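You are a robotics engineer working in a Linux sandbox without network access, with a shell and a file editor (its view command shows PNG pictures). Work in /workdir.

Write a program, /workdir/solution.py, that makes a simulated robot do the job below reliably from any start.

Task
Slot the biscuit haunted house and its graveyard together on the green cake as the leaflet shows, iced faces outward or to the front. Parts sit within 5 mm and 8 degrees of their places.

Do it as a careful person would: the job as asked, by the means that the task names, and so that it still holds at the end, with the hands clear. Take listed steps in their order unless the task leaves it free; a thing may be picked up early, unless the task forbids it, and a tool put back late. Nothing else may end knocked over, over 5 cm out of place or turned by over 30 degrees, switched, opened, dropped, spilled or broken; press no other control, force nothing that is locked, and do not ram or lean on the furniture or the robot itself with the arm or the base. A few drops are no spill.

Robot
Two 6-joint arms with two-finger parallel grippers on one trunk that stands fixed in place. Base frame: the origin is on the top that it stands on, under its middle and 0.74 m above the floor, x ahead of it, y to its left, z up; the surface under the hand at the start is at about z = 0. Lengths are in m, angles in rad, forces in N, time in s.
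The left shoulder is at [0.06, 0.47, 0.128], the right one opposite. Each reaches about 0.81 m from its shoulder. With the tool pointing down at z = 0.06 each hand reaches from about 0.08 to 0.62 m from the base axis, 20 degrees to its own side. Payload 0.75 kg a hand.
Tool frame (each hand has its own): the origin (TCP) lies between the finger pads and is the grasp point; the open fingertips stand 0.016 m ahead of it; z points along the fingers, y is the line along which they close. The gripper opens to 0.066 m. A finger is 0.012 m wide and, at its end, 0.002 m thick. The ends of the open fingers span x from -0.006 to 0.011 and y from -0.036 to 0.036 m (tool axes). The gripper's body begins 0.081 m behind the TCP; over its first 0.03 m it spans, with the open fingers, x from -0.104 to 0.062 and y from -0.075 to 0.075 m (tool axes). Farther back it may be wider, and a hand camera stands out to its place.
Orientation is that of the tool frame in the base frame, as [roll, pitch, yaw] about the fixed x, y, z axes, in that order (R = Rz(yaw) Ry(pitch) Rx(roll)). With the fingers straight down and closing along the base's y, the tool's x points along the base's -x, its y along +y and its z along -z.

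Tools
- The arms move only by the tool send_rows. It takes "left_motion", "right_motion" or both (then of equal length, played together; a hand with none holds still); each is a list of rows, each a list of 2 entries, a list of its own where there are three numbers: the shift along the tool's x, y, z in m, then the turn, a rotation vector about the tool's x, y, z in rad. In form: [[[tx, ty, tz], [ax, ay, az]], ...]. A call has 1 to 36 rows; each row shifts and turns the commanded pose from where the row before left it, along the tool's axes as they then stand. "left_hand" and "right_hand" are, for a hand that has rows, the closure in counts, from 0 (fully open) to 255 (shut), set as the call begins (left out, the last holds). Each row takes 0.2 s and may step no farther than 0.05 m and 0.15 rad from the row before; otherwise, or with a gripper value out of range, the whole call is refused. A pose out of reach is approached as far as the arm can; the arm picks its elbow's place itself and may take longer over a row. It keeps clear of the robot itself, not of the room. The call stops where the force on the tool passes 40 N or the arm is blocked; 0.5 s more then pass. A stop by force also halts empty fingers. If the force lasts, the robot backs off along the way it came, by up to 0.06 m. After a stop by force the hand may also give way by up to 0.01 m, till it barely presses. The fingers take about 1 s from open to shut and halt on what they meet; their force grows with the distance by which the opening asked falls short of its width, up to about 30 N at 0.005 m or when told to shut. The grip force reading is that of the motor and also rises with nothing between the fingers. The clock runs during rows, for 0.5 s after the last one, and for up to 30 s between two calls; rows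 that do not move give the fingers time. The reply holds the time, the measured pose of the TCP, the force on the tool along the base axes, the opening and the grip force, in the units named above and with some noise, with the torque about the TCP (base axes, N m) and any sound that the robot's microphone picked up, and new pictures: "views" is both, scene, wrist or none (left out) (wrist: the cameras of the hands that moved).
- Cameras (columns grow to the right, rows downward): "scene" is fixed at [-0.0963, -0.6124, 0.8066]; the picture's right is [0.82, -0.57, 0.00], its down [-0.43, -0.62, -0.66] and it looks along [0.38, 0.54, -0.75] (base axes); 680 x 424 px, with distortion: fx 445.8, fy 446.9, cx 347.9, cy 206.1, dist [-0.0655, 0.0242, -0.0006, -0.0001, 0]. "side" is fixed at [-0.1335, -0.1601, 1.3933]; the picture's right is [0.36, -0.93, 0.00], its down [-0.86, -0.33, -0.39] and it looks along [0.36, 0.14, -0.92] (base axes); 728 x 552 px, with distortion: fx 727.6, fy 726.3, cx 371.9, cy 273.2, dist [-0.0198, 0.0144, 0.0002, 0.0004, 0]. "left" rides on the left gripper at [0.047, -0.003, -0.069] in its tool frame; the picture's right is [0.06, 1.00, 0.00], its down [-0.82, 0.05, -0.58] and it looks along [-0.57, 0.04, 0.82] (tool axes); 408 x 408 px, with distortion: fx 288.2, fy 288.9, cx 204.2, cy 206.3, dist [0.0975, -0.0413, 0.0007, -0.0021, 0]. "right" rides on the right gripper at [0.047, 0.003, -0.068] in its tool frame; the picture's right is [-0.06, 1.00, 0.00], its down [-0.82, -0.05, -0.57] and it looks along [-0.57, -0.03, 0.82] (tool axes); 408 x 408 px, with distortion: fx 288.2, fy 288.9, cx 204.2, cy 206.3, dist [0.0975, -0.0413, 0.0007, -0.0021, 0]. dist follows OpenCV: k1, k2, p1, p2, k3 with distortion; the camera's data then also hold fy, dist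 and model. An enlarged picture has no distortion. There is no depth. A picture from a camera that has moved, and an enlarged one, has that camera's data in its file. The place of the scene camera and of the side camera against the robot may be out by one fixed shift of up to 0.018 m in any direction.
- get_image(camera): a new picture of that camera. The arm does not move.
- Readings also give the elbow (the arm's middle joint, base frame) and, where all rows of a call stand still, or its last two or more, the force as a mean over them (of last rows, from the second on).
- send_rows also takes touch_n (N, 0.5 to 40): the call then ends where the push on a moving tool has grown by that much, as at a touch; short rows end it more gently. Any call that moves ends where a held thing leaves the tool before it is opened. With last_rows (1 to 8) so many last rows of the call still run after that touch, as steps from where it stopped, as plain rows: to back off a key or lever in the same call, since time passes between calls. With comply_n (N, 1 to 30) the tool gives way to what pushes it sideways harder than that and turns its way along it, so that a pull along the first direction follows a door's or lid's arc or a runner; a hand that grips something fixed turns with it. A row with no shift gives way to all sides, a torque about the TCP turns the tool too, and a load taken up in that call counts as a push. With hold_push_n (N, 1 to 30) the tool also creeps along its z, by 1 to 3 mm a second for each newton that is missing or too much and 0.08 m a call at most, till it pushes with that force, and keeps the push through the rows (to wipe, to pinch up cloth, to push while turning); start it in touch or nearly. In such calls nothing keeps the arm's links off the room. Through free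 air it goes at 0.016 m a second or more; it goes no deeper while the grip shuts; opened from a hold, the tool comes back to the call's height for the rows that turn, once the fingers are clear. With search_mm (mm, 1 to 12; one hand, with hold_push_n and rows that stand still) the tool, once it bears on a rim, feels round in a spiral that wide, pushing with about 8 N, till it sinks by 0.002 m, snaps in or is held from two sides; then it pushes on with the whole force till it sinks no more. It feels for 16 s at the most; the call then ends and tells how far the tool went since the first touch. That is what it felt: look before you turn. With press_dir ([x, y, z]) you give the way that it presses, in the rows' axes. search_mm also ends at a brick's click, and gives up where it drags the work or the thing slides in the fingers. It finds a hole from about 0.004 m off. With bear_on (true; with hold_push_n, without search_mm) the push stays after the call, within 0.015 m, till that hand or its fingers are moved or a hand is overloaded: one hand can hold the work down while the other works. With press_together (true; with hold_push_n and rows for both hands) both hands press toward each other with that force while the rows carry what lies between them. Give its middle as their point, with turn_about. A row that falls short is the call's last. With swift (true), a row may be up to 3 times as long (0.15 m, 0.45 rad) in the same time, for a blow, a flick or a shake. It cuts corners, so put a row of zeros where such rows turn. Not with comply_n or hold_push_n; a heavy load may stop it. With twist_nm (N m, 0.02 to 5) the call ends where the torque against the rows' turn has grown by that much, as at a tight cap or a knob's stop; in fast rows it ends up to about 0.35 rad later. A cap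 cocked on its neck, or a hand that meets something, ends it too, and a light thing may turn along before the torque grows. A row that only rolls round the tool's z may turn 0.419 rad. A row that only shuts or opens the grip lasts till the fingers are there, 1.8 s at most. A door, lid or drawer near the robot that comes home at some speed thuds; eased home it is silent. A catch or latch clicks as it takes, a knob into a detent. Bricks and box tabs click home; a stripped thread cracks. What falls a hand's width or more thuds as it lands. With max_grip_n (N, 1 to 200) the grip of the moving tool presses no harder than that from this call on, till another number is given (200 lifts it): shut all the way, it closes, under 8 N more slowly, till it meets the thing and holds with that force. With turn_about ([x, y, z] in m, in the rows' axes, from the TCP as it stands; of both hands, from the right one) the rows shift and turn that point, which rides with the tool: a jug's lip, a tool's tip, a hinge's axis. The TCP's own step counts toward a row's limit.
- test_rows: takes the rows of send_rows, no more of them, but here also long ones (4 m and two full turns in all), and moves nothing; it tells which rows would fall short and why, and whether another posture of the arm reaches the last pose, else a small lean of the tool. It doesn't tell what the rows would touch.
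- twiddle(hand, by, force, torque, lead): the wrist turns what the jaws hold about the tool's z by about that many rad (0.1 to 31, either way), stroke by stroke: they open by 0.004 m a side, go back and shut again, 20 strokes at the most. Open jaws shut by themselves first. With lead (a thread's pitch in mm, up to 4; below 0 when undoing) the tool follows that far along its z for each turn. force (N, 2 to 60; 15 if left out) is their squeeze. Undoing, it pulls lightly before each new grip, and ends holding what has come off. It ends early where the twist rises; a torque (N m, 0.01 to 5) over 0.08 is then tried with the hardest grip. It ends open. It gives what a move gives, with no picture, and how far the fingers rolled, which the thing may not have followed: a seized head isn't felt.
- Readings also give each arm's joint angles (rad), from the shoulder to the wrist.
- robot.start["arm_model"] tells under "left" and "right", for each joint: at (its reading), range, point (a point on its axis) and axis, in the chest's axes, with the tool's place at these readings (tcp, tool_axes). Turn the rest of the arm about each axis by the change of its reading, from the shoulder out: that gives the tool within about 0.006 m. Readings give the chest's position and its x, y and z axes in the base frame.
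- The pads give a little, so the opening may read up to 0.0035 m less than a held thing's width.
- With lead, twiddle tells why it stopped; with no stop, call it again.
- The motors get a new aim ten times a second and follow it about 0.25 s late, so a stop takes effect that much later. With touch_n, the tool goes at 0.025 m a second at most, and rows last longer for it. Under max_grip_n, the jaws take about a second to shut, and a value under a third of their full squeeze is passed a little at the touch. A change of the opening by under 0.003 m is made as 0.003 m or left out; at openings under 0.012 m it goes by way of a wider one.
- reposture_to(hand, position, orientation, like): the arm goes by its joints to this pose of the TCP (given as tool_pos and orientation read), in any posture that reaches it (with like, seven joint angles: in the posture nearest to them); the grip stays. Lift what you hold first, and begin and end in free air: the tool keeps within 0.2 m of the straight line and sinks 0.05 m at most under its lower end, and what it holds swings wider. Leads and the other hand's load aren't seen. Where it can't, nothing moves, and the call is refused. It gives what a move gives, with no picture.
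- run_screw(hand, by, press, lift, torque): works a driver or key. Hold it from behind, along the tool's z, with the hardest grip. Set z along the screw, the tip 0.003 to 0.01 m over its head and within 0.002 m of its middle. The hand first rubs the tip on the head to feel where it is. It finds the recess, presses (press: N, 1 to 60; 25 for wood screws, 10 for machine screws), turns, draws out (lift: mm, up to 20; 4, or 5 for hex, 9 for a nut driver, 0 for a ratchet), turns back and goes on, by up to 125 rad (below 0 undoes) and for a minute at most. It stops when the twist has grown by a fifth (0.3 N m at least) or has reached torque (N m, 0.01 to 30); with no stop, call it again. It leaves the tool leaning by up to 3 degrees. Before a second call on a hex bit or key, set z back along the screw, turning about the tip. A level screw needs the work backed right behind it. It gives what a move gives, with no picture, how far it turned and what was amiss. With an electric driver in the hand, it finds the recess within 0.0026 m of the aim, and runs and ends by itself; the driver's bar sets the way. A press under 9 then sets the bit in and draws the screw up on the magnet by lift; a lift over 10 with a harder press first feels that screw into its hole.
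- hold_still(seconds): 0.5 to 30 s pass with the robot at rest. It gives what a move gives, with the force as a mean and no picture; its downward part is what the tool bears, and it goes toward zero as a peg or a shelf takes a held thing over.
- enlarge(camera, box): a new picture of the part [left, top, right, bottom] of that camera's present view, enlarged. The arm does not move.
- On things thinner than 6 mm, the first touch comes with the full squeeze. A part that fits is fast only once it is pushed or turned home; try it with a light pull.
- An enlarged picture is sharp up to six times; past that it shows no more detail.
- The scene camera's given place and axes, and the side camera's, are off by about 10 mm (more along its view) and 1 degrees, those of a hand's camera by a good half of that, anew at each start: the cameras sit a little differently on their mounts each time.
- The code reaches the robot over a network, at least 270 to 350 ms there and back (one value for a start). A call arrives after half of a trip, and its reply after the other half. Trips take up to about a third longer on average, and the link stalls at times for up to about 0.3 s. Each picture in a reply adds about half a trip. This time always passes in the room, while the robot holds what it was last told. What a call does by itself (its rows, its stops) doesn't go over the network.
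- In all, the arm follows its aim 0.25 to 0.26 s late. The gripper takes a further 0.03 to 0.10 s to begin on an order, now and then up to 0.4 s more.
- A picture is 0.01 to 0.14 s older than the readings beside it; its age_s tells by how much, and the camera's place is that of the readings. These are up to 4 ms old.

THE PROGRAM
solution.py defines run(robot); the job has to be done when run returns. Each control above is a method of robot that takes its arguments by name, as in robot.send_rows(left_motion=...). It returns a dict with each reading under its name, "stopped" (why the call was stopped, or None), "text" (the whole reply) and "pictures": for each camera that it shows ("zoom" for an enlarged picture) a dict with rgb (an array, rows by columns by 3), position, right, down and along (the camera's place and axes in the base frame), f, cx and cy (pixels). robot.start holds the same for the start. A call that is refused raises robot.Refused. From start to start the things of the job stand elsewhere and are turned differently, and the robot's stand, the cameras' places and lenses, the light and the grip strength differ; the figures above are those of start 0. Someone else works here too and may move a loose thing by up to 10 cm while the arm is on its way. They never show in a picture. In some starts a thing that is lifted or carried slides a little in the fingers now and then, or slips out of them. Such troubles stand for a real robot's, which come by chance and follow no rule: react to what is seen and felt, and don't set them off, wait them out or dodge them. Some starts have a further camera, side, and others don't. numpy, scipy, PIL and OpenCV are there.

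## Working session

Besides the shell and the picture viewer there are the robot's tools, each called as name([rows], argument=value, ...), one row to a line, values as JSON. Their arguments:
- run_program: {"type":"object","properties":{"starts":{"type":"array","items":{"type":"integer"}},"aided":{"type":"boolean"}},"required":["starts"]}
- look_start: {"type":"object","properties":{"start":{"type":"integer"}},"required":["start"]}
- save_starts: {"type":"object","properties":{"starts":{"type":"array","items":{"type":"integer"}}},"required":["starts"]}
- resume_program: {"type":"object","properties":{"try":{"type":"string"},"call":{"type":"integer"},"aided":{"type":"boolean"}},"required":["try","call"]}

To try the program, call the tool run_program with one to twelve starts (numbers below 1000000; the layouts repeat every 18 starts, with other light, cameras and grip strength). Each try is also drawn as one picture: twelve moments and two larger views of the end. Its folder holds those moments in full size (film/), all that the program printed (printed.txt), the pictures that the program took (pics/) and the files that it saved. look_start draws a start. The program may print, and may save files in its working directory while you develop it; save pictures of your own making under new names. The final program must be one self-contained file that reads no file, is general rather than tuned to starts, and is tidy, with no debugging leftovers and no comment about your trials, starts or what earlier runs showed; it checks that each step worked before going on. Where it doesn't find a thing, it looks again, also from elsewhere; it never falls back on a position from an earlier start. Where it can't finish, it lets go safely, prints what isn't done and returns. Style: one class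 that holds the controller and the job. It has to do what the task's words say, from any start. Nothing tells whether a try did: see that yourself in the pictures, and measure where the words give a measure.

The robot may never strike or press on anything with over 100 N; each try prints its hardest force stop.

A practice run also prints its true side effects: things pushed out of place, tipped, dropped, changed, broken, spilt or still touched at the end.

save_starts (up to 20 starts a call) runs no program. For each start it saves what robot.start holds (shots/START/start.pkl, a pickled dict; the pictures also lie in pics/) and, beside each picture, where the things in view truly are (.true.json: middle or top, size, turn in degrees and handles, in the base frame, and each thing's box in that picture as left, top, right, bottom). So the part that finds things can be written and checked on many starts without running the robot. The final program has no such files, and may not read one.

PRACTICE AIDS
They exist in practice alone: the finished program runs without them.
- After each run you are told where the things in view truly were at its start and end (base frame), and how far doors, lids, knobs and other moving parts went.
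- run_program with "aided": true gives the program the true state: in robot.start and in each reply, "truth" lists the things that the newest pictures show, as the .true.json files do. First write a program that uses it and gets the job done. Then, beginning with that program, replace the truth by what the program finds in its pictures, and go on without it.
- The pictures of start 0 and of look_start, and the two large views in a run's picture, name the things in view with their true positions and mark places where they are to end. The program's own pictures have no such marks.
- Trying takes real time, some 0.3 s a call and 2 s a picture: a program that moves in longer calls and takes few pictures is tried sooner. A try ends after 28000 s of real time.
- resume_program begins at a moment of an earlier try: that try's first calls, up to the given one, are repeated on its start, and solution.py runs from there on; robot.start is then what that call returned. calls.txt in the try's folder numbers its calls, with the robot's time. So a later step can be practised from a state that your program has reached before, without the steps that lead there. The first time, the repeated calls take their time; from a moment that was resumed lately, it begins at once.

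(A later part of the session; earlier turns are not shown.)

run_program(starts=[756011,774011,792014,810002,828004,846006,864008,882012,900000,918003,936013,954017])

```text
start 756011: the program ran to its end; ended at 2244 s after 1024 calls; force stops 0; side effects: none; picture: runs/078_start756011/film.png
truly, at the start (base frame, m): gingerbread house front middle [0.44, 0.385, 0.078], turned -88.0 degrees; gingerbread side wall middle [0.288, 0.441, 0.047], turned -88.0 degrees; gingerbread side wall middle [0.293, 0.317, 0.047], turned -88.0 degrees; split tree biscuit middle [0.363, 0.442, 0.057], turned -88.0 degrees; pointed tree biscuit middle [0.368, 0.322, 0.055], turned -88.0 degrees; ghost biscuit middle [0.224, 0.284, 0.041], turned -88.0 degrees; gravestone biscuit middle [0.217, 0.472, 0.035], turned -88.0 degrees; gravestone biscuit middle [0.219, 0.41, 0.035], turned -88.0 degrees; gravestone biscuit middle [0.222, 0.348, 0.035], turned -88.0 degrees; plain gingerbread gable middle [0.443, -0.261, 0.078], turned -93.0 degrees; bat biscuit middle [0.278, -0.254, 0.041], turned -93.0 degrees; roof biscuit middle [0.333, -0.256, 0.053], turned -93.0 degrees; roof biscuit middle [0.388, -0.259, 0.053], turned -93.0 degrees; sugar pumpkin middle [0.081, -0.192, 0.023], turned -121.0 degrees; fence biscuit middle [0.227, -0.167, 0.032], turned -93.0 degrees; fence biscuit middle [0.222, -0.26, 0.032], turned -93.0 degrees
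truly, at the end (base frame, m): gingerbread house front middle [0.33, 0.095, 0.078], turned -90.0 degrees; gingerbread side wall middle [0.38, 0.047, 0.047], turned 0.0 degrees; gingerbread side wall middle [0.38, 0.143, 0.047], turned -180.0 degrees; split tree biscuit middle [0.392, -0.05, 0.057], turned -90.0 degrees; pointed tree biscuit middle [0.392, -0.05, 0.071], turned 0.0 degrees; ghost biscuit middle [0.288, 0.15, 0.041], turned -88.0 degrees; gravestone biscuit middle [0.31, -0.012, 0.035], turned -90.0 degrees; gravestone biscuit middle [0.258, -0.045, 0.035], turned -89.0 degrees; gravestone biscuit middle [0.31, -0.072, 0.035], turned -90.0 degrees; plain gingerbread gable middle [0.43, 0.095, 0.078], turned -90.0 degrees; bat biscuit middle [0.38, 0.095, 0.161], turned 0.0 degrees; roof biscuit middle [0.379, 0.056, 0.116], turned 0.0 degrees; roof biscuit middle [0.379, 0.134, 0.116], turned -180.0 degrees; sugar pumpkin middle [0.286, 0.044, 0.029], turned 64.0 degrees; fence biscuit middle [0.246, 0.158, 0.032], turned -90.0 degrees; fence biscuit middle [0.246, 0.032, 0.032], turned -90.0 degrees
The house and its graveyard are built.

start 774011: the program ran to its end; ended at 2320 s after 1061 calls; force stops 0; side effects: none; picture: runs/078_start774011/film.png
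truly, at the start (base frame, m): gingerbread house front middle [0.44, 0.385, 0.078], turned -88.0 degrees; gingerbread side wall middle [0.288, 0.441, 0.047], turned -88.0 degrees; gingerbread side wall middle [0.293, 0.317, 0.047], turned -88.0 degrees; split tree biscuit middle [0.363, 0.442, 0.057], turned -88.0 degrees; pointed tree biscuit middle [0.368, 0.322, 0.055], turned -88.0 degrees; ghost biscuit middle [0.224, 0.284, 0.041], turned -88.0 degrees; gravestone biscuit middle [0.217, 0.472, 0.035], turned -88.0 degrees; gravestone biscuit middle [0.219, 0.41, 0.035], turned -88.0 degrees; gravestone biscuit middle [0.222, 0.348, 0.035], turned -88.0 degrees; plain gingerbread gable middle [0.443, -0.261, 0.078], turned -93.0 degrees; bat biscuit middle [0.278, -0.254, 0.041], turned -93.0 degrees; roof biscuit middle [0.333, -0.256, 0.053], turned -93.0 degrees; roof biscuit middle [0.388, -0.259, 0.053], turned -93.0 degrees; sugar pumpkin middle [0.081, -0.192, 0.023], turned -121.0 degrees; fence biscuit middle [0.227, -0.167, 0.032], turned -93.0 degrees; fence biscuit middle [0.222, -0.26, 0.032], turned -93.0 degrees
truly, at the end (base frame, m): gingerbread house front middle [0.33, 0.095, 0.078], turned -90.0 degrees; gingerbread side wall middle [0.38, 0.047, 0.047], turned 0.0 degrees; gingerbread side wall middle [0.38, 0.143, 0.047], turned 180.0 degrees; split tree biscuit middle [0.392, -0.05, 0.057], turned -90.0 degrees; pointed tree biscuit middle [0.392, -0.05, 0.071], turned 0.0 degrees; ghost biscuit middle [0.288, 0.15, 0.041], turned -90.0 degrees; gravestone biscuit middle [0.31, -0.072, 0.035], turned -90.0 degrees; gravestone biscuit middle [0.258, -0.045, 0.035], turned -89.0 degrees; gravestone biscuit middle [0.31, -0.012,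 0.035], turned -89.0 degrees; plain gingerbread gable middle [0.43, 0.095, 0.078], turned -90.0 degrees; bat biscuit middle [0.38, 0.095, 0.161], turned 0.0 degrees; roof biscuit middle [0.379, 0.056, 0.116], turned 0.0 degrees; roof biscuit middle [0.38, 0.134, 0.116], turned -180.0 degrees; sugar pumpkin middle [0.287, 0.045, 0.029], turned -121.0 degrees; fence biscuit middle [0.246, 0.158, 0.032], turned -90.0 degrees; fence biscuit middle [0.246, 0.032, 0.032], turned -90.0 degrees
side wall: it does not go in
gravestone: it does not go in
The house and its graveyard are built.

start 792014: the program ran to its end; ended at 2499 s after 1130 calls; force stops 0; side effects: none; picture: runs/078_start792014/film.png
truly, at the start (base frame, m): gingerbread house front middle [0.424, 0.461, 0.078], turned -89.0 degrees; gingerbread side wall middle [0.273, 0.521, 0.047], turned -89.0 degrees; gingerbread side wall middle [0.275, 0.397, 0.047], turned -89.0 degrees; split tree biscuit middle [0.348, 0.52, 0.057], turned -89.0 degrees; pointed tree biscuit middle [0.35, 0.4, 0.055], turned -89.0 degrees; ghost biscuit middle [0.205, 0.366, 0.041], turned -89.0 degrees; gravestone biscuit middle [0.203, 0.554, 0.035], turned -89.0 degrees; gravestone biscuit middle [0.203, 0.492, 0.035], turned -89.0 degrees; gravestone biscuit middle [0.204, 0.43, 0.035], turned -89.0 degrees; plain gingerbread gable middle [0.388, -0.229, 0.078], turned -91.0 degrees; bat biscuit middle [0.223, -0.226, 0.041], turned -91.0 degrees; roof biscuit middle [0.278, -0.227, 0.053], turned -91.0 degrees; roof biscuit middle [0.333, -0.228, 0.053], turned -91.0 degrees; sugar pumpkin middle [0.553, -0.242, 0.023], turned -162.0 degrees; fence biscuit middle [0.17, -0.139, 0.032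], turned -91.0 degrees; fence biscuit middle [0.168, -0.232, 0.032], turned -91.0 degrees
truly, at the end (base frame, m): gingerbread house front middle [0.279, 0.145, 0.078], turned -90.0 degrees; gingerbread side wall middle [0.33, 0.097, 0.047], turned 0.0 degrees; gingerbread side wall middle [0.33, 0.193, 0.047], turned 180.0 degrees; split tree biscuit middle [0.342, 0.0, 0.057], turned -90.0 degrees; pointed tree biscuit middle [0.342, 0.0, 0.071], turned 180.0 degrees; ghost biscuit middle [0.238, 0.2, 0.041], turned -90.0 degrees; gravestone biscuit middle [0.26, -0.022, 0.035], turned -90.0 degrees; gravestone biscuit middle [0.26, 0.038, 0.035], turned -91.0 degrees; gravestone biscuit middle [0.208, 0.005, 0.035], turned -90.0 degrees; plain gingerbread gable middle [0.38, 0.145, 0.078], turned -90.0 degrees; bat biscuit middle [0.33, 0.144, 0.161], turned 0.0 degrees; roof biscuit middle [0.329, 0.184, 0.116], turned -180.0 degrees; roof biscuit middle [0.33, 0.105, 0.116], turned 0.0 degrees; sugar pumpkin middle [0.235, 0.095, 0.029], turned 133.0 degrees; fence biscuit middle [0.196, 0.208, 0.032], turned -90.0 degrees; fence biscuit middle [0.196, 0.082, 0.032], turned -91.0 degrees
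split tree: it does not go in
gravestone: it does not go in
The house and its graveyard are built.

start 810002: the program ran to its end; ended at 2516 s after 1168 calls; force stops 0; side effects: none; picture: runs/078_start810002/film.png
truly, at the start (base frame, m): gingerbread house front middle [0.415, 0.509, 0.078], turned -95.0 degrees; gingerbread side wall middle [0.271, 0.585, 0.047], turned -95.0 degrees; gingerbread side wall middle [0.26, 0.461, 0.047], turned -95.0 degrees; split tree biscuit middle [0.346, 0.576, 0.057], turned -95.0 degrees; pointed tree biscuit middle [0.335, 0.457, 0.055], turned -95.0 degrees; ghost biscuit middle [0.188, 0.438, 0.041], turned -95.0 degrees; gravestone biscuit middle [0.205, 0.625, 0.035], turned -95.0 degrees; gravestone biscuit middle [0.199, 0.563, 0.035], turned -95.0 degrees; gravestone biscuit middle [0.194, 0.501, 0.035], turned -95.0 degrees; plain gingerbread gable middle [0.341, -0.196, 0.078], turned -87.0 degrees; bat biscuit middle [0.176, -0.204, 0.041], turned -87.0 degrees; roof biscuit middle [0.231, -0.201, 0.053], turned -87.0 degrees; roof biscuit middle [0.286, -0.199, 0.053], turned -87.0 degrees; sugar pumpkin middle [0.552, -0.148, 0.023], turned 56.0 degrees; fence biscuit middle [0.118, -0.121, 0.032], turned -87.0 degrees; fence biscuit middle [0.122, -0.214, 0.032], turned -87.0 degrees
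truly, at the end (base frame, m): gingerbread house front middle [0.28, 0.195, 0.078], turned -90.0 degrees; gingerbread side wall middle [0.33, 0.147, 0.047], turned 0.0 degrees; gingerbread side wall middle [0.33, 0.243, 0.047], turned 180.0 degrees; split tree biscuit middle [0.342, 0.05, 0.057], turned -90.0 degrees; pointed tree biscuit middle [0.342, 0.05, 0.071], turned -180.0 degrees; ghost biscuit middle [0.238, 0.25, 0.041], turned -90.0 degrees; gravestone biscuit middle [0.26, 0.028, 0.035], turned -90.0 degrees; gravestone biscuit middle [0.26, 0.088, 0.035], turned -90.0 degrees; gravestone biscuit middle [0.208, 0.055, 0.035], turned -90.0 degrees; plain gingerbread gable middle [0.38, 0.195, 0.078], turned -90.0 degrees; bat biscuit middle [0.33, 0.194, 0.161], turned 0.0 degrees; roof biscuit middle [0.329, 0.234, 0.116], turned -180.0 degrees; roof biscuit middle [0.33, 0.155, 0.116], turned 0.0 degrees; sugar pumpkin middle [0.236, 0.145, 0.029], turned -6.0 degrees; fence biscuit middle [0.196, 0.258, 0.032], turned -90.0 degrees; fence biscuit middle [0.196, 0.132, 0.032], turned -90.0 degrees
side wall: it does not go in
fence: it does not go in
The house and its graveyard are built.

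start 828004: the program ran to its end; ended at 2276 s after 1017 calls; force stops 0; side effects: none; picture: runs/078_start828004/film.png
truly, at the start (base frame, m): gingerbread house front middle [0.44, 0.359, 0.078], turned -90.0 degrees; gingerbread side wall middle [0.29, 0.421, 0.047], turned -90.0 degrees; gingerbread side wall middle [0.29, 0.297, 0.047], turned -90.0 degrees; split tree biscuit middle [0.365, 0.419, 0.057], turned -90.0 degrees; pointed tree biscuit middle [0.365, 0.299, 0.055], turned -90.0 degrees; ghost biscuit middle [0.22, 0.267, 0.041], turned -90.0 degrees; gravestone biscuit middle [0.22, 0.455, 0.035], turned -90.0 degrees; gravestone biscuit middle [0.22, 0.393, 0.035], turned -90.0 degrees; gravestone biscuit middle [0.22, 0.331, 0.035], turned -90.0 degrees; plain gingerbread gable middle [0.45, -0.27, 0.078], turned -90.0 degrees; bat biscuit middle [0.285, -0.27, 0.041], turned -90.0 degrees; roof biscuit middle [0.34, -0.27, 0.053], turned -90.0 degrees; roof biscuit middle [0.395, -0.27, 0.053], turned -90.0 degrees; sugar pumpkin middle [0.225, -0.46, 0.023], turned 39.0 degrees; fence biscuit middle [0.23, -0.185, 0.032], turned -90.0 degrees; fence biscuit middle [0.23, -0.278, 0.032], turned -90.0 degrees
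truly, at the end (base frame, m): gingerbread house front middle [0.33, 0.095, 0.078], turned -90.0 degrees; gingerbread side wall middle [0.38, 0.047, 0.047], turned 0.0 degrees; split tree biscuit middle [0.392, -0.05, 0.057], turned -90.0 degrees; pointed tree biscuit middle [0.392, -0.05, 0.071], turned 0.0 degrees; ghost biscuit middle [0.288, 0.15, 0.041], turned -90.0 degrees; gravestone biscuit middle [0.31, -0.012, 0.035], turned -90.0 degrees; gravestone biscuit middle [0.31, -0.072, 0.035], turned -90.0 degrees; gravestone biscuit middle [0.258, -0.045, 0.035], turned -90.0 degrees; plain gingerbread gable middle [0.43, 0.095, 0.078], turned -90.0 degrees; bat biscuit middle [0.38, 0.095, 0.161], turned 0.0 degrees; roof biscuit middle [0.379, 0.056, 0.116], turned 0.0 degrees; roof biscuit middle [0.38, 0.134, 0.116], turned 180.0 degrees; sugar pumpkin middle [0.286, 0.045, 0.029], turned 155.0 degrees; fence biscuit middle [0.246, 0.158, 0.032], turned -89.0 degrees; fence biscuit middle [0.246, 0.032, 0.032], turned -90.0 degrees; pumpkin handle middle [0.45, -0.51, 0.093], turned 90.0 degrees
fence: it does not go in
The house and its graveyard are built.

start 846006: the program ran to its end; ended at 2314 s after 1052 calls; force stops 0; side effects: none; picture: runs/078_start846006/film.png
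truly, at the start (base frame, m): gingerbread house front middle [0.426, 0.371, 0.078], turned -89.0 degrees; gingerbread side wall middle [0.275, 0.431, 0.047], turned -89.0 degrees; gingerbread side wall middle [0.277, 0.307, 0.047], turned -89.0 degrees; split tree biscuit middle [0.35, 0.43, 0.057], turned -89.0 degrees; pointed tree biscuit middle [0.352, 0.31, 0.055], turned -89.0 degrees; ghost biscuit middle [0.207, 0.277, 0.041], turned -89.0 degrees; gravestone biscuit middle [0.205, 0.465, 0.035], turned -89.0 degrees; gravestone biscuit middle [0.206, 0.403, 0.035], turned -89.0 degrees; gravestone biscuit middle [0.206, 0.341, 0.035], turned -89.0 degrees; plain gingerbread gable middle [0.45, -0.27, 0.078], turned -90.0 degrees; bat biscuit middle [0.285, -0.27, 0.041], turned -90.0 degrees; roof biscuit middle [0.34, -0.27, 0.053], turned -90.0 degrees; roof biscuit middle [0.395, -0.27, 0.053], turned -90.0 degrees; sugar pumpkin middle [0.252, -0.434, 0.023], turned 173.0 degrees; fence biscuit middle [0.23, -0.185, 0.032], turned -90.0 degrees; fence biscuit middle [0.23, -0.278, 0.032], turned -90.0 degrees
truly, at the end (base frame, m): gingerbread house front middle [0.33, 0.095, 0.078], turned -90.0 degrees; gingerbread side wall middle [0.38, 0.047, 0.047], turned 0.0 degrees; gingerbread side wall middle [0.38, 0.143, 0.047], turned -180.0 degrees; split tree biscuit middle [0.392, -0.05, 0.057], turned -90.0 degrees; pointed tree biscuit middle [0.392, -0.05, 0.071], turned -1.0 degrees; ghost biscuit middle [0.288, 0.15, 0.041], turned -90.0 degrees; gravestone biscuit middle [0.31, -0.072, 0.035], turned -90.0 degrees; gravestone biscuit middle [0.31, -0.012, 0.035], turned -90.0 degrees; gravestone biscuit middle [0.258, -0.045, 0.035],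 turned -90.0 degrees; plain gingerbread gable middle [0.43, 0.095, 0.078], turned -90.0 degrees; bat biscuit middle [0.38, 0.095, 0.161], turned 0.0 degrees; roof biscuit middle [0.38, 0.056, 0.116], turned 0.0 degrees; roof biscuit middle [0.325, -0.152, 0.025], turned 170.0 degrees; sugar pumpkin middle [0.286, 0.045, 0.029], turned -107.0 degrees; fence biscuit middle [0.246, 0.158, 0.032], turned -90.0 degrees; fence biscuit middle [0.246, 0.032, 0.032], turned -91.0 degrees
roof: it has slipped out of the fingers
fence: it does not go in
The house and its graveyard are built.

start 864008: the program ran to its end; ended at 2481 s after 1161 calls; force stops 0; side effects: none; picture: runs/078_start864008/film.png
truly, at the start (base frame, m): gingerbread house front middle [0.442, 0.475, 0.078], turned -93.0 degrees; gingerbread side wall middle [0.295, 0.544, 0.047], turned -93.0 degrees; gingerbread side wall middle [0.289, 0.42, 0.047], turned -93.0 degrees; split tree biscuit middle [0.37, 0.538, 0.057], turned -93.0 degrees; pointed tree biscuit middle [0.364, 0.418, 0.055], turned -93.0 degrees; ghost biscuit middle [0.218, 0.393, 0.041], turned -93.0 degrees; gravestone biscuit middle [0.227, 0.581, 0.035], turned -93.0 degrees; gravestone biscuit middle [0.224, 0.519, 0.035], turned -93.0 degrees; gravestone biscuit middle [0.221, 0.457, 0.035], turned -93.0 degrees; plain gingerbread gable middle [0.382, -0.164, 0.078], turned -76.0 degrees; bat biscuit middle [0.222, -0.205, 0.041], turned -76.0 degrees; roof biscuit middle [0.275, -0.192, 0.053], turned -76.0 degrees; roof biscuit middle [0.329, -0.178, 0.053], turned -76.0 degrees; sugar pumpkin middle [0.241, -0.376, 0.018], turned 147.0 degrees; fence biscuit middle [0.148, -0.137, 0.032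], turned -76.0 degrees; fence biscuit middle [0.171, -0.227, 0.032], turned -76.0 degrees
truly, at the end (base frame, m): gingerbread house front middle [0.33, 0.195, 0.078], turned -90.0 degrees; gingerbread side wall middle [0.38, 0.243, 0.047], turned -180.0 degrees; gingerbread side wall middle [0.38, 0.147, 0.047], turned 0.0 degrees; split tree biscuit middle [0.392, 0.05, 0.057], turned -90.0 degrees; pointed tree biscuit middle [0.392, 0.05, 0.071], turned -1.0 degrees; ghost biscuit middle [0.288, 0.25, 0.041], turned -90.0 degrees; gravestone biscuit middle [0.31, 0.028, 0.035], turned -90.0 degrees; gravestone biscuit middle [0.31, 0.088, 0.035], turned -90.0 degrees; gravestone biscuit middle [0.258, 0.055, 0.035], turned -90.0 degrees; plain gingerbread gable middle [0.43, 0.195, 0.078], turned -90.0 degrees; bat biscuit middle [0.38, 0.195, 0.161], turned 0.0 degrees; roof biscuit middle [0.38, 0.155, 0.116], turned 0.0 degrees; roof biscuit middle [0.38, 0.234, 0.116], turned -180.0 degrees; sugar pumpkin middle [0.286, 0.145, 0.029], turned 35.0 degrees; fence biscuit middle [0.246, 0.258, 0.032], turned -90.0 degrees; fence biscuit middle [0.246, 0.132, 0.032], turned -90.0 degrees
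side wall: it does not go in
The house and its graveyard are built.

start 882012: the program ran to its end; ended at 2522 s after 1126 calls; force stops 0; side effects: none; picture: runs/078_start882012/film.png
truly, at the start (base frame, m): gingerbread house front middle [0.411, 0.385, 0.078], turned -96.0 degrees; gingerbread side wall middle [0.269, 0.463, 0.047], turned -96.0 degrees; gingerbread side wall middle [0.255, 0.34, 0.047], turned -96.0 degrees; split tree biscuit middle [0.344, 0.453, 0.057], turned -96.0 degrees; pointed tree biscuit middle [0.33, 0.334, 0.055], turned -96.0 degrees; ghost biscuit middle [0.182, 0.318, 0.041], turned -96.0 degrees; gravestone biscuit middle [0.204, 0.505, 0.035], turned -96.0 degrees; gravestone biscuit middle [0.197, 0.444, 0.035], turned -96.0 degrees; gravestone biscuit middle [0.19, 0.382, 0.035], turned -96.0 degrees; plain gingerbread gable middle [0.431, -0.3, 0.078], turned -82.0 degrees; bat biscuit middle [0.268, -0.324, 0.041], turned -82.0 degrees; roof biscuit middle [0.322, -0.316, 0.053], turned -82.0 degrees; roof biscuit middle [0.376, -0.308, 0.053], turned -82.0 degrees; sugar pumpkin middle [0.05, -0.143, 0.023], turned 106.0 degrees; fence biscuit middle [0.201, -0.248, 0.032], turned -82.0 degrees; fence biscuit middle [0.214, -0.34, 0.032], turned -82.0 degrees
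truly, at the end (base frame, m): gingerbread house front middle [0.33, 0.095, 0.078], turned -90.0 degrees; gingerbread side wall middle [0.38, 0.047, 0.047], turned 0.0 degrees; gingerbread side wall middle [0.38, 0.143, 0.047], turned -180.0 degrees; split tree biscuit middle [0.392, -0.05, 0.057], turned -90.0 degrees; pointed tree biscuit middle [0.393, -0.05, 0.071], turned 0.0 degrees; ghost biscuit middle [0.288, 0.15, 0.041], turned -89.0 degrees; gravestone biscuit middle [0.258, -0.045, 0.035], turned -89.0 degrees; gravestone biscuit middle [0.31, -0.072, 0.035], turned -88.0 degrees; gravestone biscuit middle [0.31, -0.012, 0.035], turned -91.0 degrees; plain gingerbread gable middle [0.43, 0.095, 0.078], turned -90.0 degrees; bat biscuit middle [0.38, 0.095, 0.161], turned 180.0 degrees; roof biscuit middle [0.38, 0.056, 0.116], turned 0.0 degrees; roof biscuit middle [0.38, 0.135, 0.116], turned 180.0 degrees; sugar pumpkin middle [0.286, 0.046, 0.029], turned 4.0 degrees; fence biscuit middle [0.246, 0.158, 0.032], turned -90.0 degrees; fence biscuit middle [0.246, 0.032, 0.032], turned -91.0 degrees
gravestone: it does not go in
The house and its graveyard are built.

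start 900000: the program ran to its end; ended at 2282 s after 1044 calls; force stops 0; side effects: none; picture: runs/078_start900000/film.png
truly, at the start (base frame, m): gingerbread house front middle [0.432, 0.345, 0.078], turned -91.0 degrees; gingerbread side wall middle [0.283, 0.41, 0.047], turned -91.0 degrees; gingerbread side wall middle [0.281, 0.286, 0.047], turned -91.0 degrees; split tree biscuit middle [0.358, 0.406, 0.057], turned -91.0 degrees; pointed tree biscuit middle [0.356, 0.286, 0.055], turned -91.0 degrees; ghost biscuit middle [0.211, 0.257, 0.041], turned -91.0 degrees; gravestone biscuit middle [0.214, 0.445, 0.035], turned -91.0 degrees; gravestone biscuit middle [0.213, 0.383, 0.035], turned -91.0 degrees; gravestone biscuit middle [0.212, 0.321, 0.035], turned -91.0 degrees; plain gingerbread gable middle [0.45, -0.32, 0.078], turned -90.0 degrees; bat biscuit middle [0.285, -0.32, 0.041], turned -90.0 degrees; roof biscuit middle [0.34, -0.32, 0.053], turned -90.0 degrees; roof biscuit middle [0.395, -0.32, 0.053], turned -90.0 degrees; sugar pumpkin middle [0.304, -0.503, 0.023], turned -19.0 degrees; fence biscuit middle [0.23, -0.235, 0.032], turned -90.0 degrees; fence biscuit middle [0.23, -0.328, 0.032], turned -90.0 degrees
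truly, at the end (base frame, m): gingerbread house front middle [0.33, 0.045, 0.078], turned -90.0 degrees; gingerbread side wall middle [0.38, 0.093, 0.047], turned 180.0 degrees; gingerbread side wall middle [0.38, -0.003, 0.047], turned 1.0 degrees; split tree biscuit middle [0.392, -0.1, 0.057], turned -89.0 degrees; pointed tree biscuit middle [0.392, -0.1, 0.071], turned 1.0 degrees; ghost biscuit middle [0.288, 0.1, 0.041], turned -90.0 degrees; gravestone biscuit middle [0.31, -0.062, 0.035], turned -91.0 degrees; gravestone biscuit middle [0.31, -0.122, 0.035], turned -89.0 degrees; gravestone biscuit middle [0.258, -0.095, 0.035], turned -90.0 degrees; plain gingerbread gable middle [0.43, 0.045, 0.078], turned -90.0 degrees; bat biscuit middle [0.38, 0.045, 0.161], turned 180.0 degrees; roof biscuit middle [0.38, 0.084, 0.116], turned 180.0 degrees; roof biscuit middle [0.38, 0.006, 0.116], turned 0.0 degrees; sugar pumpkin middle [0.286, -0.005, 0.029], turned 37.0 degrees; fence biscuit middle [0.246, 0.108, 0.032], turned -90.0 degrees; fence biscuit middle [0.246, -0.018, 0.032], turned -89.0 degrees
The house and its graveyard are built.

start 918003: the program ran to its end; ended at 2522 s after 1130 calls; force stops 0; side effects: none; picture: runs/078_start918003/film.png
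truly, at the start (base frame, m): gingerbread house front middle [0.394, 0.355, 0.078], turned -104.0 degrees; gingerbread side wall middle [0.264, 0.452, 0.047], turned -104.0 degrees; gingerbread side wall middle [0.233, 0.332, 0.047], turned -104.0 degrees; split tree biscuit middle [0.336, 0.431, 0.057], turned -104.0 degrees; pointed tree biscuit middle [0.307, 0.315, 0.055], turned -104.0 degrees; ghost biscuit middle [0.158, 0.32, 0.041], turned -104.0 degrees; gravestone biscuit middle [0.204, 0.502, 0.035], turned -104.0 degrees; gravestone biscuit middle [0.189, 0.442, 0.035], turned -104.0 degrees; gravestone biscuit middle [0.174, 0.382, 0.035], turned -104.0 degrees; plain gingerbread gable middle [0.472, -0.3, 0.078], turned -87.0 degrees; bat biscuit middle [0.307, -0.308, 0.041], turned -87.0 degrees; roof biscuit middle [0.362, -0.305, 0.053], turned -87.0 degrees; roof biscuit middle [0.417, -0.303, 0.053], turned -87.0 degrees; sugar pumpkin middle [0.016, -0.194, 0.023], turned -13.0 degrees; fence biscuit middle [0.248, -0.226, 0.032], turned -87.0 degrees; fence biscuit middle [0.253, -0.319, 0.032], turned -87.0 degrees
truly, at the end (base frame, m): gingerbread house front middle [0.33, 0.095, 0.078], turned -90.0 degrees; gingerbread side wall middle [0.38, 0.143, 0.047], turned -180.0 degrees; gingerbread side wall middle [0.38, 0.047, 0.047], turned 0.0 degrees; split tree biscuit middle [0.392, -0.049, 0.057], turned -90.0 degrees; pointed tree biscuit middle [0.392, -0.05, 0.071], turned 0.0 degrees; ghost biscuit middle [0.288, 0.15, 0.041], turned -90.0 degrees; gravestone biscuit middle [0.31, -0.012, 0.035], turned -90.0 degrees; gravestone biscuit middle [0.258, -0.045, 0.035], turned -90.0 degrees; gravestone biscuit middle [0.31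, -0.071, 0.035], turned -90.0 degrees; plain gingerbread gable middle [0.43, 0.095, 0.078], turned -90.0 degrees; bat biscuit middle [0.38, 0.094, 0.161], turned -180.0 degrees; roof biscuit middle [0.379, 0.055, 0.116], turned 0.0 degrees; roof biscuit middle [0.38, 0.134, 0.116], turned -180.0 degrees; sugar pumpkin middle [0.286, 0.044, 0.029], turned 123.0 degrees; fence biscuit middle [0.246, 0.158, 0.032], turned -90.0 degrees; fence biscuit middle [0.246, 0.032, 0.032], turned -90.0 degrees
side wall: it does not go in
fence: it does not go in
The house and its graveyard are built.

start 936013: the program ran to its end; ended at 38 s after 10 calls; force stops 0; side effects: none; picture: runs/078_start936013/film.png
truly, at the start (base frame, m): gingerbread house front middle [0.435, 0.523, 0.078], turned -83.0 degrees; gingerbread side wall middle [0.278, 0.566, 0.047], turned -83.0 degrees; gingerbread side wall middle [0.294, 0.443, 0.047], turned -83.0 degrees; split tree biscuit middle [0.353, 0.573, 0.057], turned -83.0 degrees; pointed tree biscuit middle [0.368, 0.454, 0.055], turned -83.0 degrees; ghost biscuit middle [0.228, 0.405, 0.041], turned -83.0 degrees; gravestone biscuit middle [0.205, 0.591, 0.035], turned -83.0 degrees; gravestone biscuit middle [0.212, 0.53, 0.035], turned -83.0 degrees; gravestone biscuit middle [0.22, 0.468, 0.035], turned -83.0 degrees; plain gingerbread gable middle [0.45, -0.17, 0.078], turned -90.0 degrees; bat biscuit middle [0.285, -0.17, 0.041], turned -90.0 degrees; roof biscuit middle [0.34, -0.17, 0.053], turned -90.0 degrees; roof biscuit middle [0.395, -0.17, 0.053], turned -90.0 degrees; sugar pumpkin middle [0.332, -0.349, 0.023], turned -36.0 degrees; fence biscuit middle [0.23, -0.085, 0.032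], turned -90.0 degrees; fence biscuit middle [0.23, -0.178, 0.032], turned -90.0 degrees
truly, at the end (base frame, m): gingerbread house front middle [0.435, 0.523, 0.078], turned -83.0 degrees; gingerbread side wall middle [0.278, 0.566, 0.047], turned -83.0 degrees; gingerbread side wall middle [0.294, 0.443, 0.047], turned -83.0 degrees; split tree biscuit middle [0.353, 0.573, 0.057], turned -83.0 degrees; pointed tree biscuit middle [0.368, 0.454, 0.055], turned -83.0 degrees; ghost biscuit middle [0.228, 0.405, 0.041], turned -83.0 degrees; gravestone biscuit middle [0.205, 0.591, 0.035], turned -83.0 degrees; gravestone biscuit middle [0.212, 0.53, 0.035], turned -83.0 degrees; gravestone biscuit middle [0.22, 0.468, 0.035], turned -83.0 degrees; plain gingerbread gable middle [0.45, -0.17, 0.078], turned -90.0 degrees; bat biscuit middle [0.285, -0.17, 0.041], turned -90.0 degrees; roof biscuit middle [0.34, -0.17, 0.053], turned -90.0 degrees; roof biscuit middle [0.395, -0.17, 0.053], turned -90.0 degrees; sugar pumpkin middle [0.332, -0.349, 0.023], turned -36.0 degrees; fence biscuit middle [0.23, -0.085, 0.032], turned -90.0 degrees; fence biscuit middle [0.23, -0.178, 0.032], turned -90.0 degrees
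preparing: the right arm stopped: stopped in row 36 (right hand): the arm was blocked; the commanded pose is now the measured one
cannot begin: the right arm stopped: stopped in row 35 (right hand): the arm was blocked; the commanded pose is now the measured one
Not in place: house front, split tree, pointed tree, side wall, side wall, gravestone, gravestone, gravestone, ghost, plain gable, roof, roof, bat, fence, fence, pumpkin

start 954017: the program ran to its end; ended at 2797 s after 1311 calls; force stops 0; side effects: none; picture: runs/078_start954017/film.png
truly, at the start (base frame, m): gingerbread house front middle [0.47, 0.365, 0.078], turned -87.0 degrees; gingerbread side wall middle [0.317, 0.42, 0.047], turned -87.0 degrees; gingerbread side wall middle [0.323, 0.296, 0.047], turned -87.0 degrees; split tree biscuit middle [0.392, 0.421, 0.057], turned -87.0 degrees; pointed tree biscuit middle [0.398, 0.302, 0.055], turned -87.0 degrees; ghost biscuit middle [0.255, 0.263, 0.041], turned -87.0 degrees; gravestone biscuit middle [0.245, 0.45, 0.035], turned -87.0 degrees; gravestone biscuit middle [0.248, 0.388, 0.035], turned -87.0 degrees; gravestone biscuit middle [0.251, 0.326, 0.035], turned -87.0 degrees; plain gingerbread gable middle [0.437, -0.376, 0.078], turned -95.0 degrees; bat biscuit middle [0.272, -0.361, 0.041], turned -95.0 degrees; roof biscuit middle [0.327, -0.366, 0.053], turned -95.0 degrees; roof biscuit middle [0.382, -0.371, 0.053], turned -95.0 degrees; sugar pumpkin middle [0.133, -0.326, 0.023], turned 157.0 degrees; fence biscuit middle [0.225, -0.271, 0.032], turned -95.0 degrees; fence biscuit middle [0.217, -0.364, 0.032], turned -95.0 degrees
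truly, at the end (base frame, m): gingerbread house front middle [0.28, 0.045, 0.078], turned -90.0 degrees; gingerbread side wall middle [0.33, 0.093, 0.047], turned -180.0 degrees; gingerbread side wall middle [0.33, -0.003, 0.047], turned 0.0 degrees; split tree biscuit middle [0.342, -0.1, 0.057], turned -89.0 degrees; pointed tree biscuit middle [0.342, -0.099, 0.071], turned 1.0 degrees; ghost biscuit middle [0.238, 0.1, 0.041], turned -90.0 degrees; gravestone biscuit middle [0.26, -0.062, 0.035], turned -92.0 degrees; gravestone biscuit middle [0.26, -0.122, 0.035], turned -90.0 degrees; gravestone biscuit middle [0.208, -0.095, 0.035], turned -90.0 degrees; plain gingerbread gable middle [0.38, 0.045, 0.078], turned -90.0 degrees; bat biscuit middle [0.33, 0.046, 0.161], turned 0.0 degrees; roof biscuit middle [0.329, 0.085, 0.116], turned -180.0 degrees; roof biscuit middle [0.33, 0.006, 0.116], turned 0.0 degrees; sugar pumpkin middle [0.236, -0.005, 0.029], turned -83.0 degrees; fence biscuit middle [0.196, 0.108, 0.032], turned -90.0 degrees; fence biscuit middle [0.196, -0.018, 0.032], turned -90.0 degrees
roof: the left arm has no free way
fence: the left arm stopped: out of reach
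fence: it has shifted in the fingers
fence: no grip takes it there
The house and its graveyard are built.
```

View /workdir/runs/078_start936013/film.png

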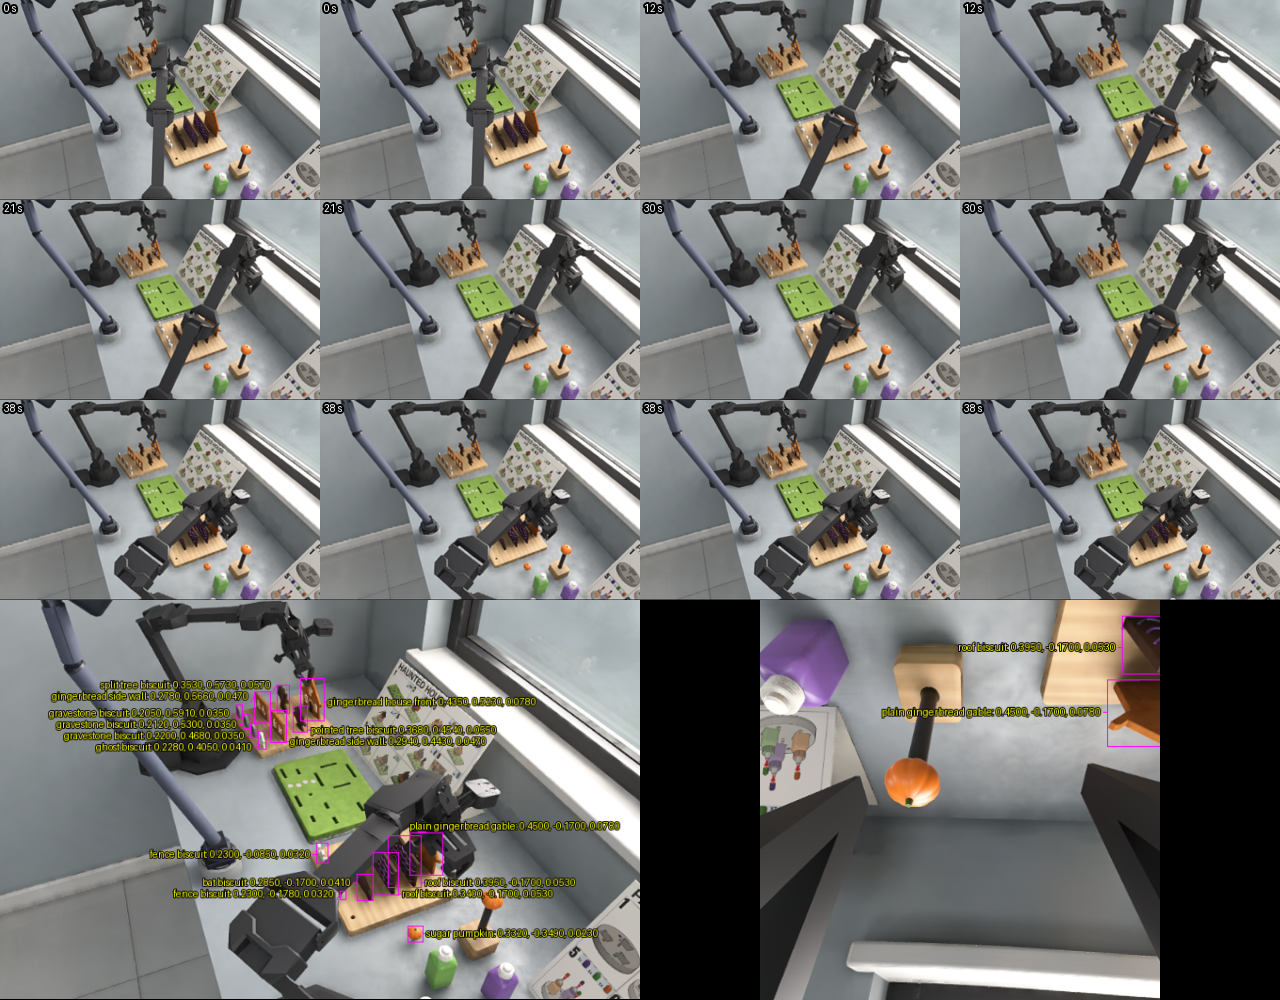

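View /workdir/runs/078_start846006/film.png

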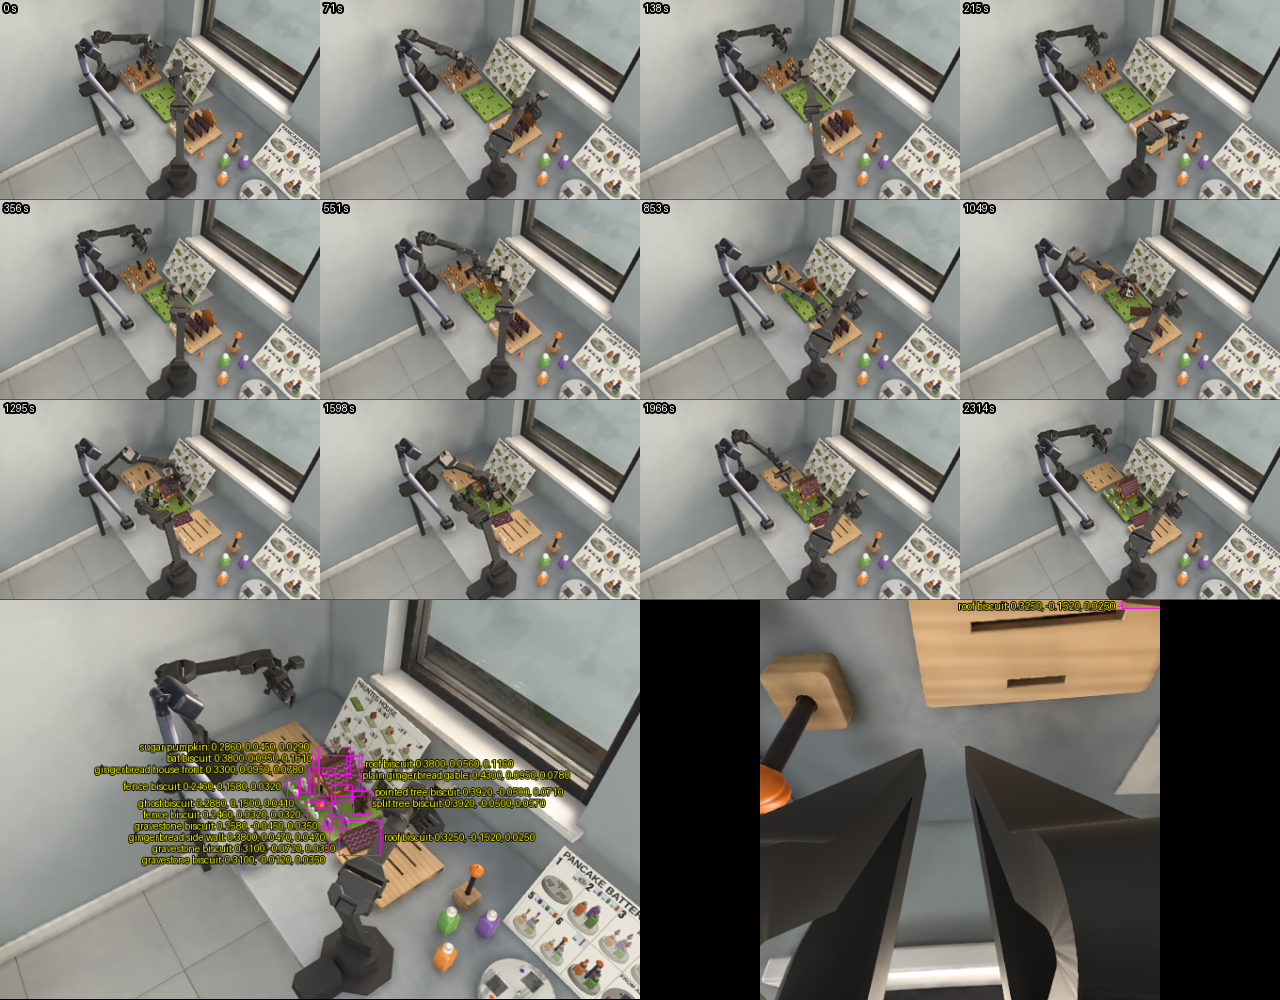

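```bash
cd /workdir; cat runs/078_start936013/calls.txt; ls runs/078_start936013/pics; sed -n 150,245p dev/src/n_look.py; sed -n 10,122p dev/src/m_motion.py
```

```text
1 0.4 s test_rows
2 3.0 s send_rows
3 3.4 s test_rows
4 11.9 s send_rows
5 12.4 s test_rows
6 20.9 s send_rows
7 21.5 s test_rows
8 29.8 s send_rows
9 30.1 s test_rows
10 37.9 s send_rows
000_left.json
000_left.png
000_right.json
000_right.png
000_scene.json
000_scene.png
000_side.json
000_side.png
        if not self.sightings:
            self.cake = flat_pose(*fit.pose[:2, 3], CAKE_TOP, yaw_of(fit.pose))
        self.sightings.append(Record(arm=view.arm, joints=view.joints, camera=camera, weight=np.linalg.inv(covariance)))
        self.calibrate()

    def rough_cake(self, *views):
        """Where the green patch in some pictures puts the cake, or None."""
        masks, grounds = zip(*[from_above(view, np.float32(greenness(view.rgb) > 0.22), CAKE_TOP) for view in views])
        cover, T = match_slab(np.max(masks, axis=0), grounds[0], CAKE, np.arange(-30, 31, 3) * DEG)
        return T if cover > 0.25 else None

    def find_cake(self, view, near):
        """Fits the cake to a hand's picture, though the camera's pose is only roughly known."""
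        poses = [near @ turned_at(CAKE_MIDDLE, flat_pose(0, 0, z, yaw))
                 for yaw in np.arange(-15, 16, 2.5) * DEG for z in (-0.02, 0, 0.02)]
        green = Record(**vars(view))
        green.tones = np.clip(greenness(view.rgb), 0, 0.4)
        T = search([(green, visible_edges(view, [(CAKE, near)], near))], poses,
                   grid((4 * MM * X, 15), (4 * MM * Y, 15)), 2.5)
        return self.fit_cake(view, T)

    def fit_cake(self, view, near):
        """The cake's pose in a picture, or None."""
        T = near
        for reaches in ((9, 7, 5, 4, 3, 2), (3, 2, 2)):
            fit = refine(self.cake_sights(view, T), T, [0.02] * 3 + [0.1] * 3, reaches)
            T = fit.pose
        self.note("cake", view.arm.name, round(fit.support, 2), fit.count, untwist(invert(near) @ fit.pose) * 1e3)
        return fit if fit.support > 0.6 and fit.count > 120 else None

    def cake_view(self, arm, tried):
        """A posture that shows the cake from well above all things, unlike those tried."""
        count, target = 4000, apply(self.cake, CAKE_MIDDLE)
        rise, heading, roll = self.random.uniform((40, -90, -180), (85, 90, 180), (count, 3)).T * DEG
        R = about(Z, heading) @ about(Y, 90 * DEG + rise) @ about(Z, roll)
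        tools = pose(target - self.random.uniform(0.27, 0.34, (count, 1)) * R[..., 2], R) @ invert(self.mount(arm))
        q, hand = self.joints(arm, tools), apply(tools, hand_balls(WIDE_OPEN)[:, :3])
        low, high = hand.min(axis=1), hand.max(axis=1)
        q = q[(spare_travel(q) > 0.15) & (abs(q[:, 3]) < 1.3) & (low[:, 2] > 0.21) & (low[:, 0] > 0.1)
              & (high[:, 0] < target[0] + 0.07) & (arm.side * tools[:, 1, 3] > -0.1)]
        q = q[self.room(arm, q, self.surroundings() + self.body(self.other(arm))) > 0.019]
        if not len(q):
            raise RuntimeError(f"the {arm.name} camera cannot get a view")
        weights = np.array([3, 2, 2, 1.5, 1.5, 0.7])
        if not tried:
            return q[np.argmin(length((q - np.median(q, axis=0)) * weights))]
        return q[np.argmax(length((q[:, None] - np.array(tried)) * weights).min(axis=1))]

    def learn_arms(self):
        """Finds the cake and looks at it from many postures, till both arms are calibrated."""
        self.cake = self.rough_cake(*map(make_view, self.robot.start["pictures"].values()))
        if self.cake is None:
            self.cake = flat_pose(0.36, 0.1, CAKE_TOP, 0)
        self.scene = self.cake
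        for arm in self.arms:
            self.park(arm)
        for arm in self.arms:
            tried, seen = [], 0
            while seen < 7:
                if len(tried) == 16:
                    raise RuntimeError("the cake is not to be seen")
                tried.append(self.cake_view(arm, tried))
                self.travel(arm, tried[-1])
                view = self.look(arm)
                near = self.cake if seen else self.rough_cake(view)
                fit = self.find_cake(view, near) if near is not None else None
                if fit:
                    self.add_sighting(view, fit)
                    seen += 1
            self.note("errors", arm.errors * 1e3, self.cake[:3, 3] * 1e3, yaw_of(self.cake) / DEG, np.array([s.misfit for s in self.sightings]))
            self.park(arm)

    def hone(self, arm):
        """Sharpens an arm's calibration by looks at the cake from close by, all round."""
        for k in range(10):
            middle = apply(self.cake, CAKE_MIDDLE + self.random.uniform(-1, 1, 3) * (0.04, 0.06, 0))
            points, rise = middle + grid((0.04 * X, 1), (0.04 * Y, 1)) + 3 * MM * Z, (25, 45, 65)[k % 3]
            view = self.look_from(arm, self.vantage(arm, [points], self.surroundings(), about(Z, 2 * k) @ X,
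                                                    steep=(rise - 8, rise + 8)))
            shifts = grid((1.3 * MM * view.pose[:3, 0], 7), (1.3 * MM * view.pose[:3, 1], 7))
            fit = self.fit_cake(view, search(self.cake_sights(view, self.cake), [self.cake], shifts, 1.6))
            if fit:
                self.add_sighting(view, fit)
        self.note("errors", arm.errors * 1e3, self.cake[:3, 3] * 1e3, yaw_of(self.cake) / DEG, np.array([s.misfit for s in self.sightings if s.arm is arm]))
        self.park(arm)

    # ------------------------------------------------------------ finding things

    def follow_cake(self, arm):
        """Finds the cake anew, and moves along all that stands on it."""
        tried = []
        for _ in range(4):
            tried.append(self.cake_view(arm, tried))
            view = self.look_from(arm, tried[-1])
            near = self.rough_cake(view)
            fit = self.find_cake(view, self.cake if near is None else near)

class Builder:
    """Controls both arms and builds the house. A step that fails raises RuntimeError."""

    def __init__(self, robot):
        self.robot, self.troubles = robot, (RuntimeError, ValueError, robot.Refused)
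        self.random = np.random.default_rng(0)
        self.arms = self.left, self.right = [self.new_arm(name) for name in ("left", "right")]
        self.cake, self.scene, self.sightings = None, None, []
        self.racks, self.drawn, self.told = {}, set(), set()
        self.parts = [Record(kind=kind, shape=SHAPES[kind], rack=side, seat=standing(x, y, 6), pose=None, place=None)
                      for side, seats in SEATS.items() for kind, x, y in seats]
        self.parts.append(Record(kind="pumpkin", shape=SHAPES["pumpkin"], rack=None, pose=None, place=None))

    def tell(self, news):
        if news not in self.told:
            self.told.add(news)
            print(news)

    # ------------------------------------------------------------ arms: state

    def new_arm(self, name):
        """An arm's state. Its errors are the joints' offsets, the camera's and the base's;
        its grip is the tool's pose in the frame of the part that it holds, its load. Barred are
        the postures that the robot has declined."""
        start = self.robot.start
        shoulder = np.add(start["chest position"], start["arm_model"][name]["point"][1])
        side = np.sign(shoulder[1])
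        arm = Record(name=name, side=side, shoulder=shoulder, errors=np.zeros(17), load=None, grip=None,
                     way_back=None, barred=[],
                     signs=np.array([-side, 1, 1, -side, 1, -side]), lens=make_view(start["pictures"][name]))
        self.read(arm, start)
        arm.aim = arm.joints + give(arm.joints)[0]
        arm.mount = invert(shifted(chain(arm.joints)[0], shoulder)) @ arm.lens.pose
        return arm

    def read(self, arm, reply):
        """Takes the joint angles from a reply, sharpened by the finer reading of the tool."""
        q = np.delete(reply[arm.name + "_joint angles"], 2) * arm.signs
        T = shifted(chain(q)[0], arm.shoulder)
        R = Rotation.from_euler("xyz", reply[arm.name + "_orientation"]).as_matrix()
        miss = np.r_[reply[arm.name + "_tool_pos"] - T[:3, 3], turn_vector(R @ T[:3, :3].T)]
        J, weight = jacobian(q), np.repeat([50.0, 0.4], 3)
        arm.joints = q + np.linalg.solve(J.T @ (weight[:, None] * J) + np.eye(6), J.T @ (weight * miss))
        arm.gap, arm.squeeze = reply[arm.name + "_finger_gap"], reply[arm.name + "_grasp_force"]

    def other(self, arm):
        return self.right if arm is self.left else self.left

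    def base(self, arm):
        return pose(arm.shoulder) @ twist(np.r_[arm.errors[12:], 0])

    def frames(self, arm, q):
        """Where the upper arm, the forearm and the tool truly are at these joint readings."""
        return [self.base(arm) @ F for F in frames(q + arm.errors[:6])]

    def tool(self, arm, q=None):
        return self.frames(arm, arm.joints if q is None else q)[2]

    def mount(self, arm):
        return arm.mount @ twist(arm.errors[6:12])

    def joints(self, arm, T):
        """The joint readings at which the tool is truly at this pose."""
        return joints_for(invert(self.base(arm)) @ T) - arm.errors[:6]

    def holder(self, part):
        return next((arm for arm in self.arms if arm.load is part), None)

    def where(self, part):
        arm = self.holder(part)
        return self.tool(arm) @ invert(arm.grip) if arm else part.pose

    # ------------------------------------------------------------ arms: moving

    def feel_load(self, *arms):
        """Whether one of these hands holds something. A low reading is taken again, as it is noisy."""
        for _ in range(4):
            if max(arm.squeeze for arm in arms) > 0.4:
                return True
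            reply = self.robot.hold_still(seconds=0.5)
            for arm in self.arms:
                self.read(arm, reply)
        return False

    def declined(self, arm, aims):
        """Asks the robot, before anything moves, which of these joint angles it cannot go through."""
        aims = aims[::-1][::1 + len(aims) // 36][::-1]
        reply = self.robot.test_rows(**{arm.name + "_motion": rows_through([arm.aim] + aims)})
        short = re.search(r"fall short: row (\d+)", reply["text"])
        self.note("barred", arm.name, aims[int(short[1]) - 1], reply["text"][28:110]) if short else 0
        return aims[int(short[1]) - 1] if short else None

    def send(self, arm, aims, alarms=15, **options):
        """Sends rows that lead the arm's aim through these joint angles. A light pinch can be
        taken for a lost one; the rows then go on, as long as the fingers still feel their load."""
        steps = [arm.aim]
        for aim in aims:
            far, turned = apart(frames(steps[-1])[2], frames(aim)[2])
            count = 2 + int(max(far / 0.046, turned / 0.138, abs(aim - steps[-1]).max() / 0.16))
            steps += list(np.linspace(steps[-1], aim, count)[1:])
        rows = rows_through(steps)
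        for first in range(0, len(rows), 36):
            reply = self.robot.send_rows(**{arm.name + "_motion": rows[first:first + 36]}, **options)
            for each in self.arms:
                self.read(each, reply)
            stop = reply["stopped"] or ("out of reach" if "out of reach" in reply["text"] else "")
            arm.aim = arm.joints if reply["stopped"] else steps[min(first + 36, len(rows))]
            self.note("stop", arm.name, stop[:60], [(each.gap * 1e3, each.squeeze) for each in self.arms]) if stop else 0
            if any(each.load for each in self.arms) and not self.feel_load(*self.arms):
                raise Slipped("it has slipped out of the fingers")
            row = re.search(r"row (\d+).*left the tool", stop)
            if row and alarms:
```

save_starts(starts=[936013])

```text
shots/936013: start.pkl, pics/000_scene.true.json, pics/000_right.true.json, pics/000_left.true.json, pics/000_side.true.json
```

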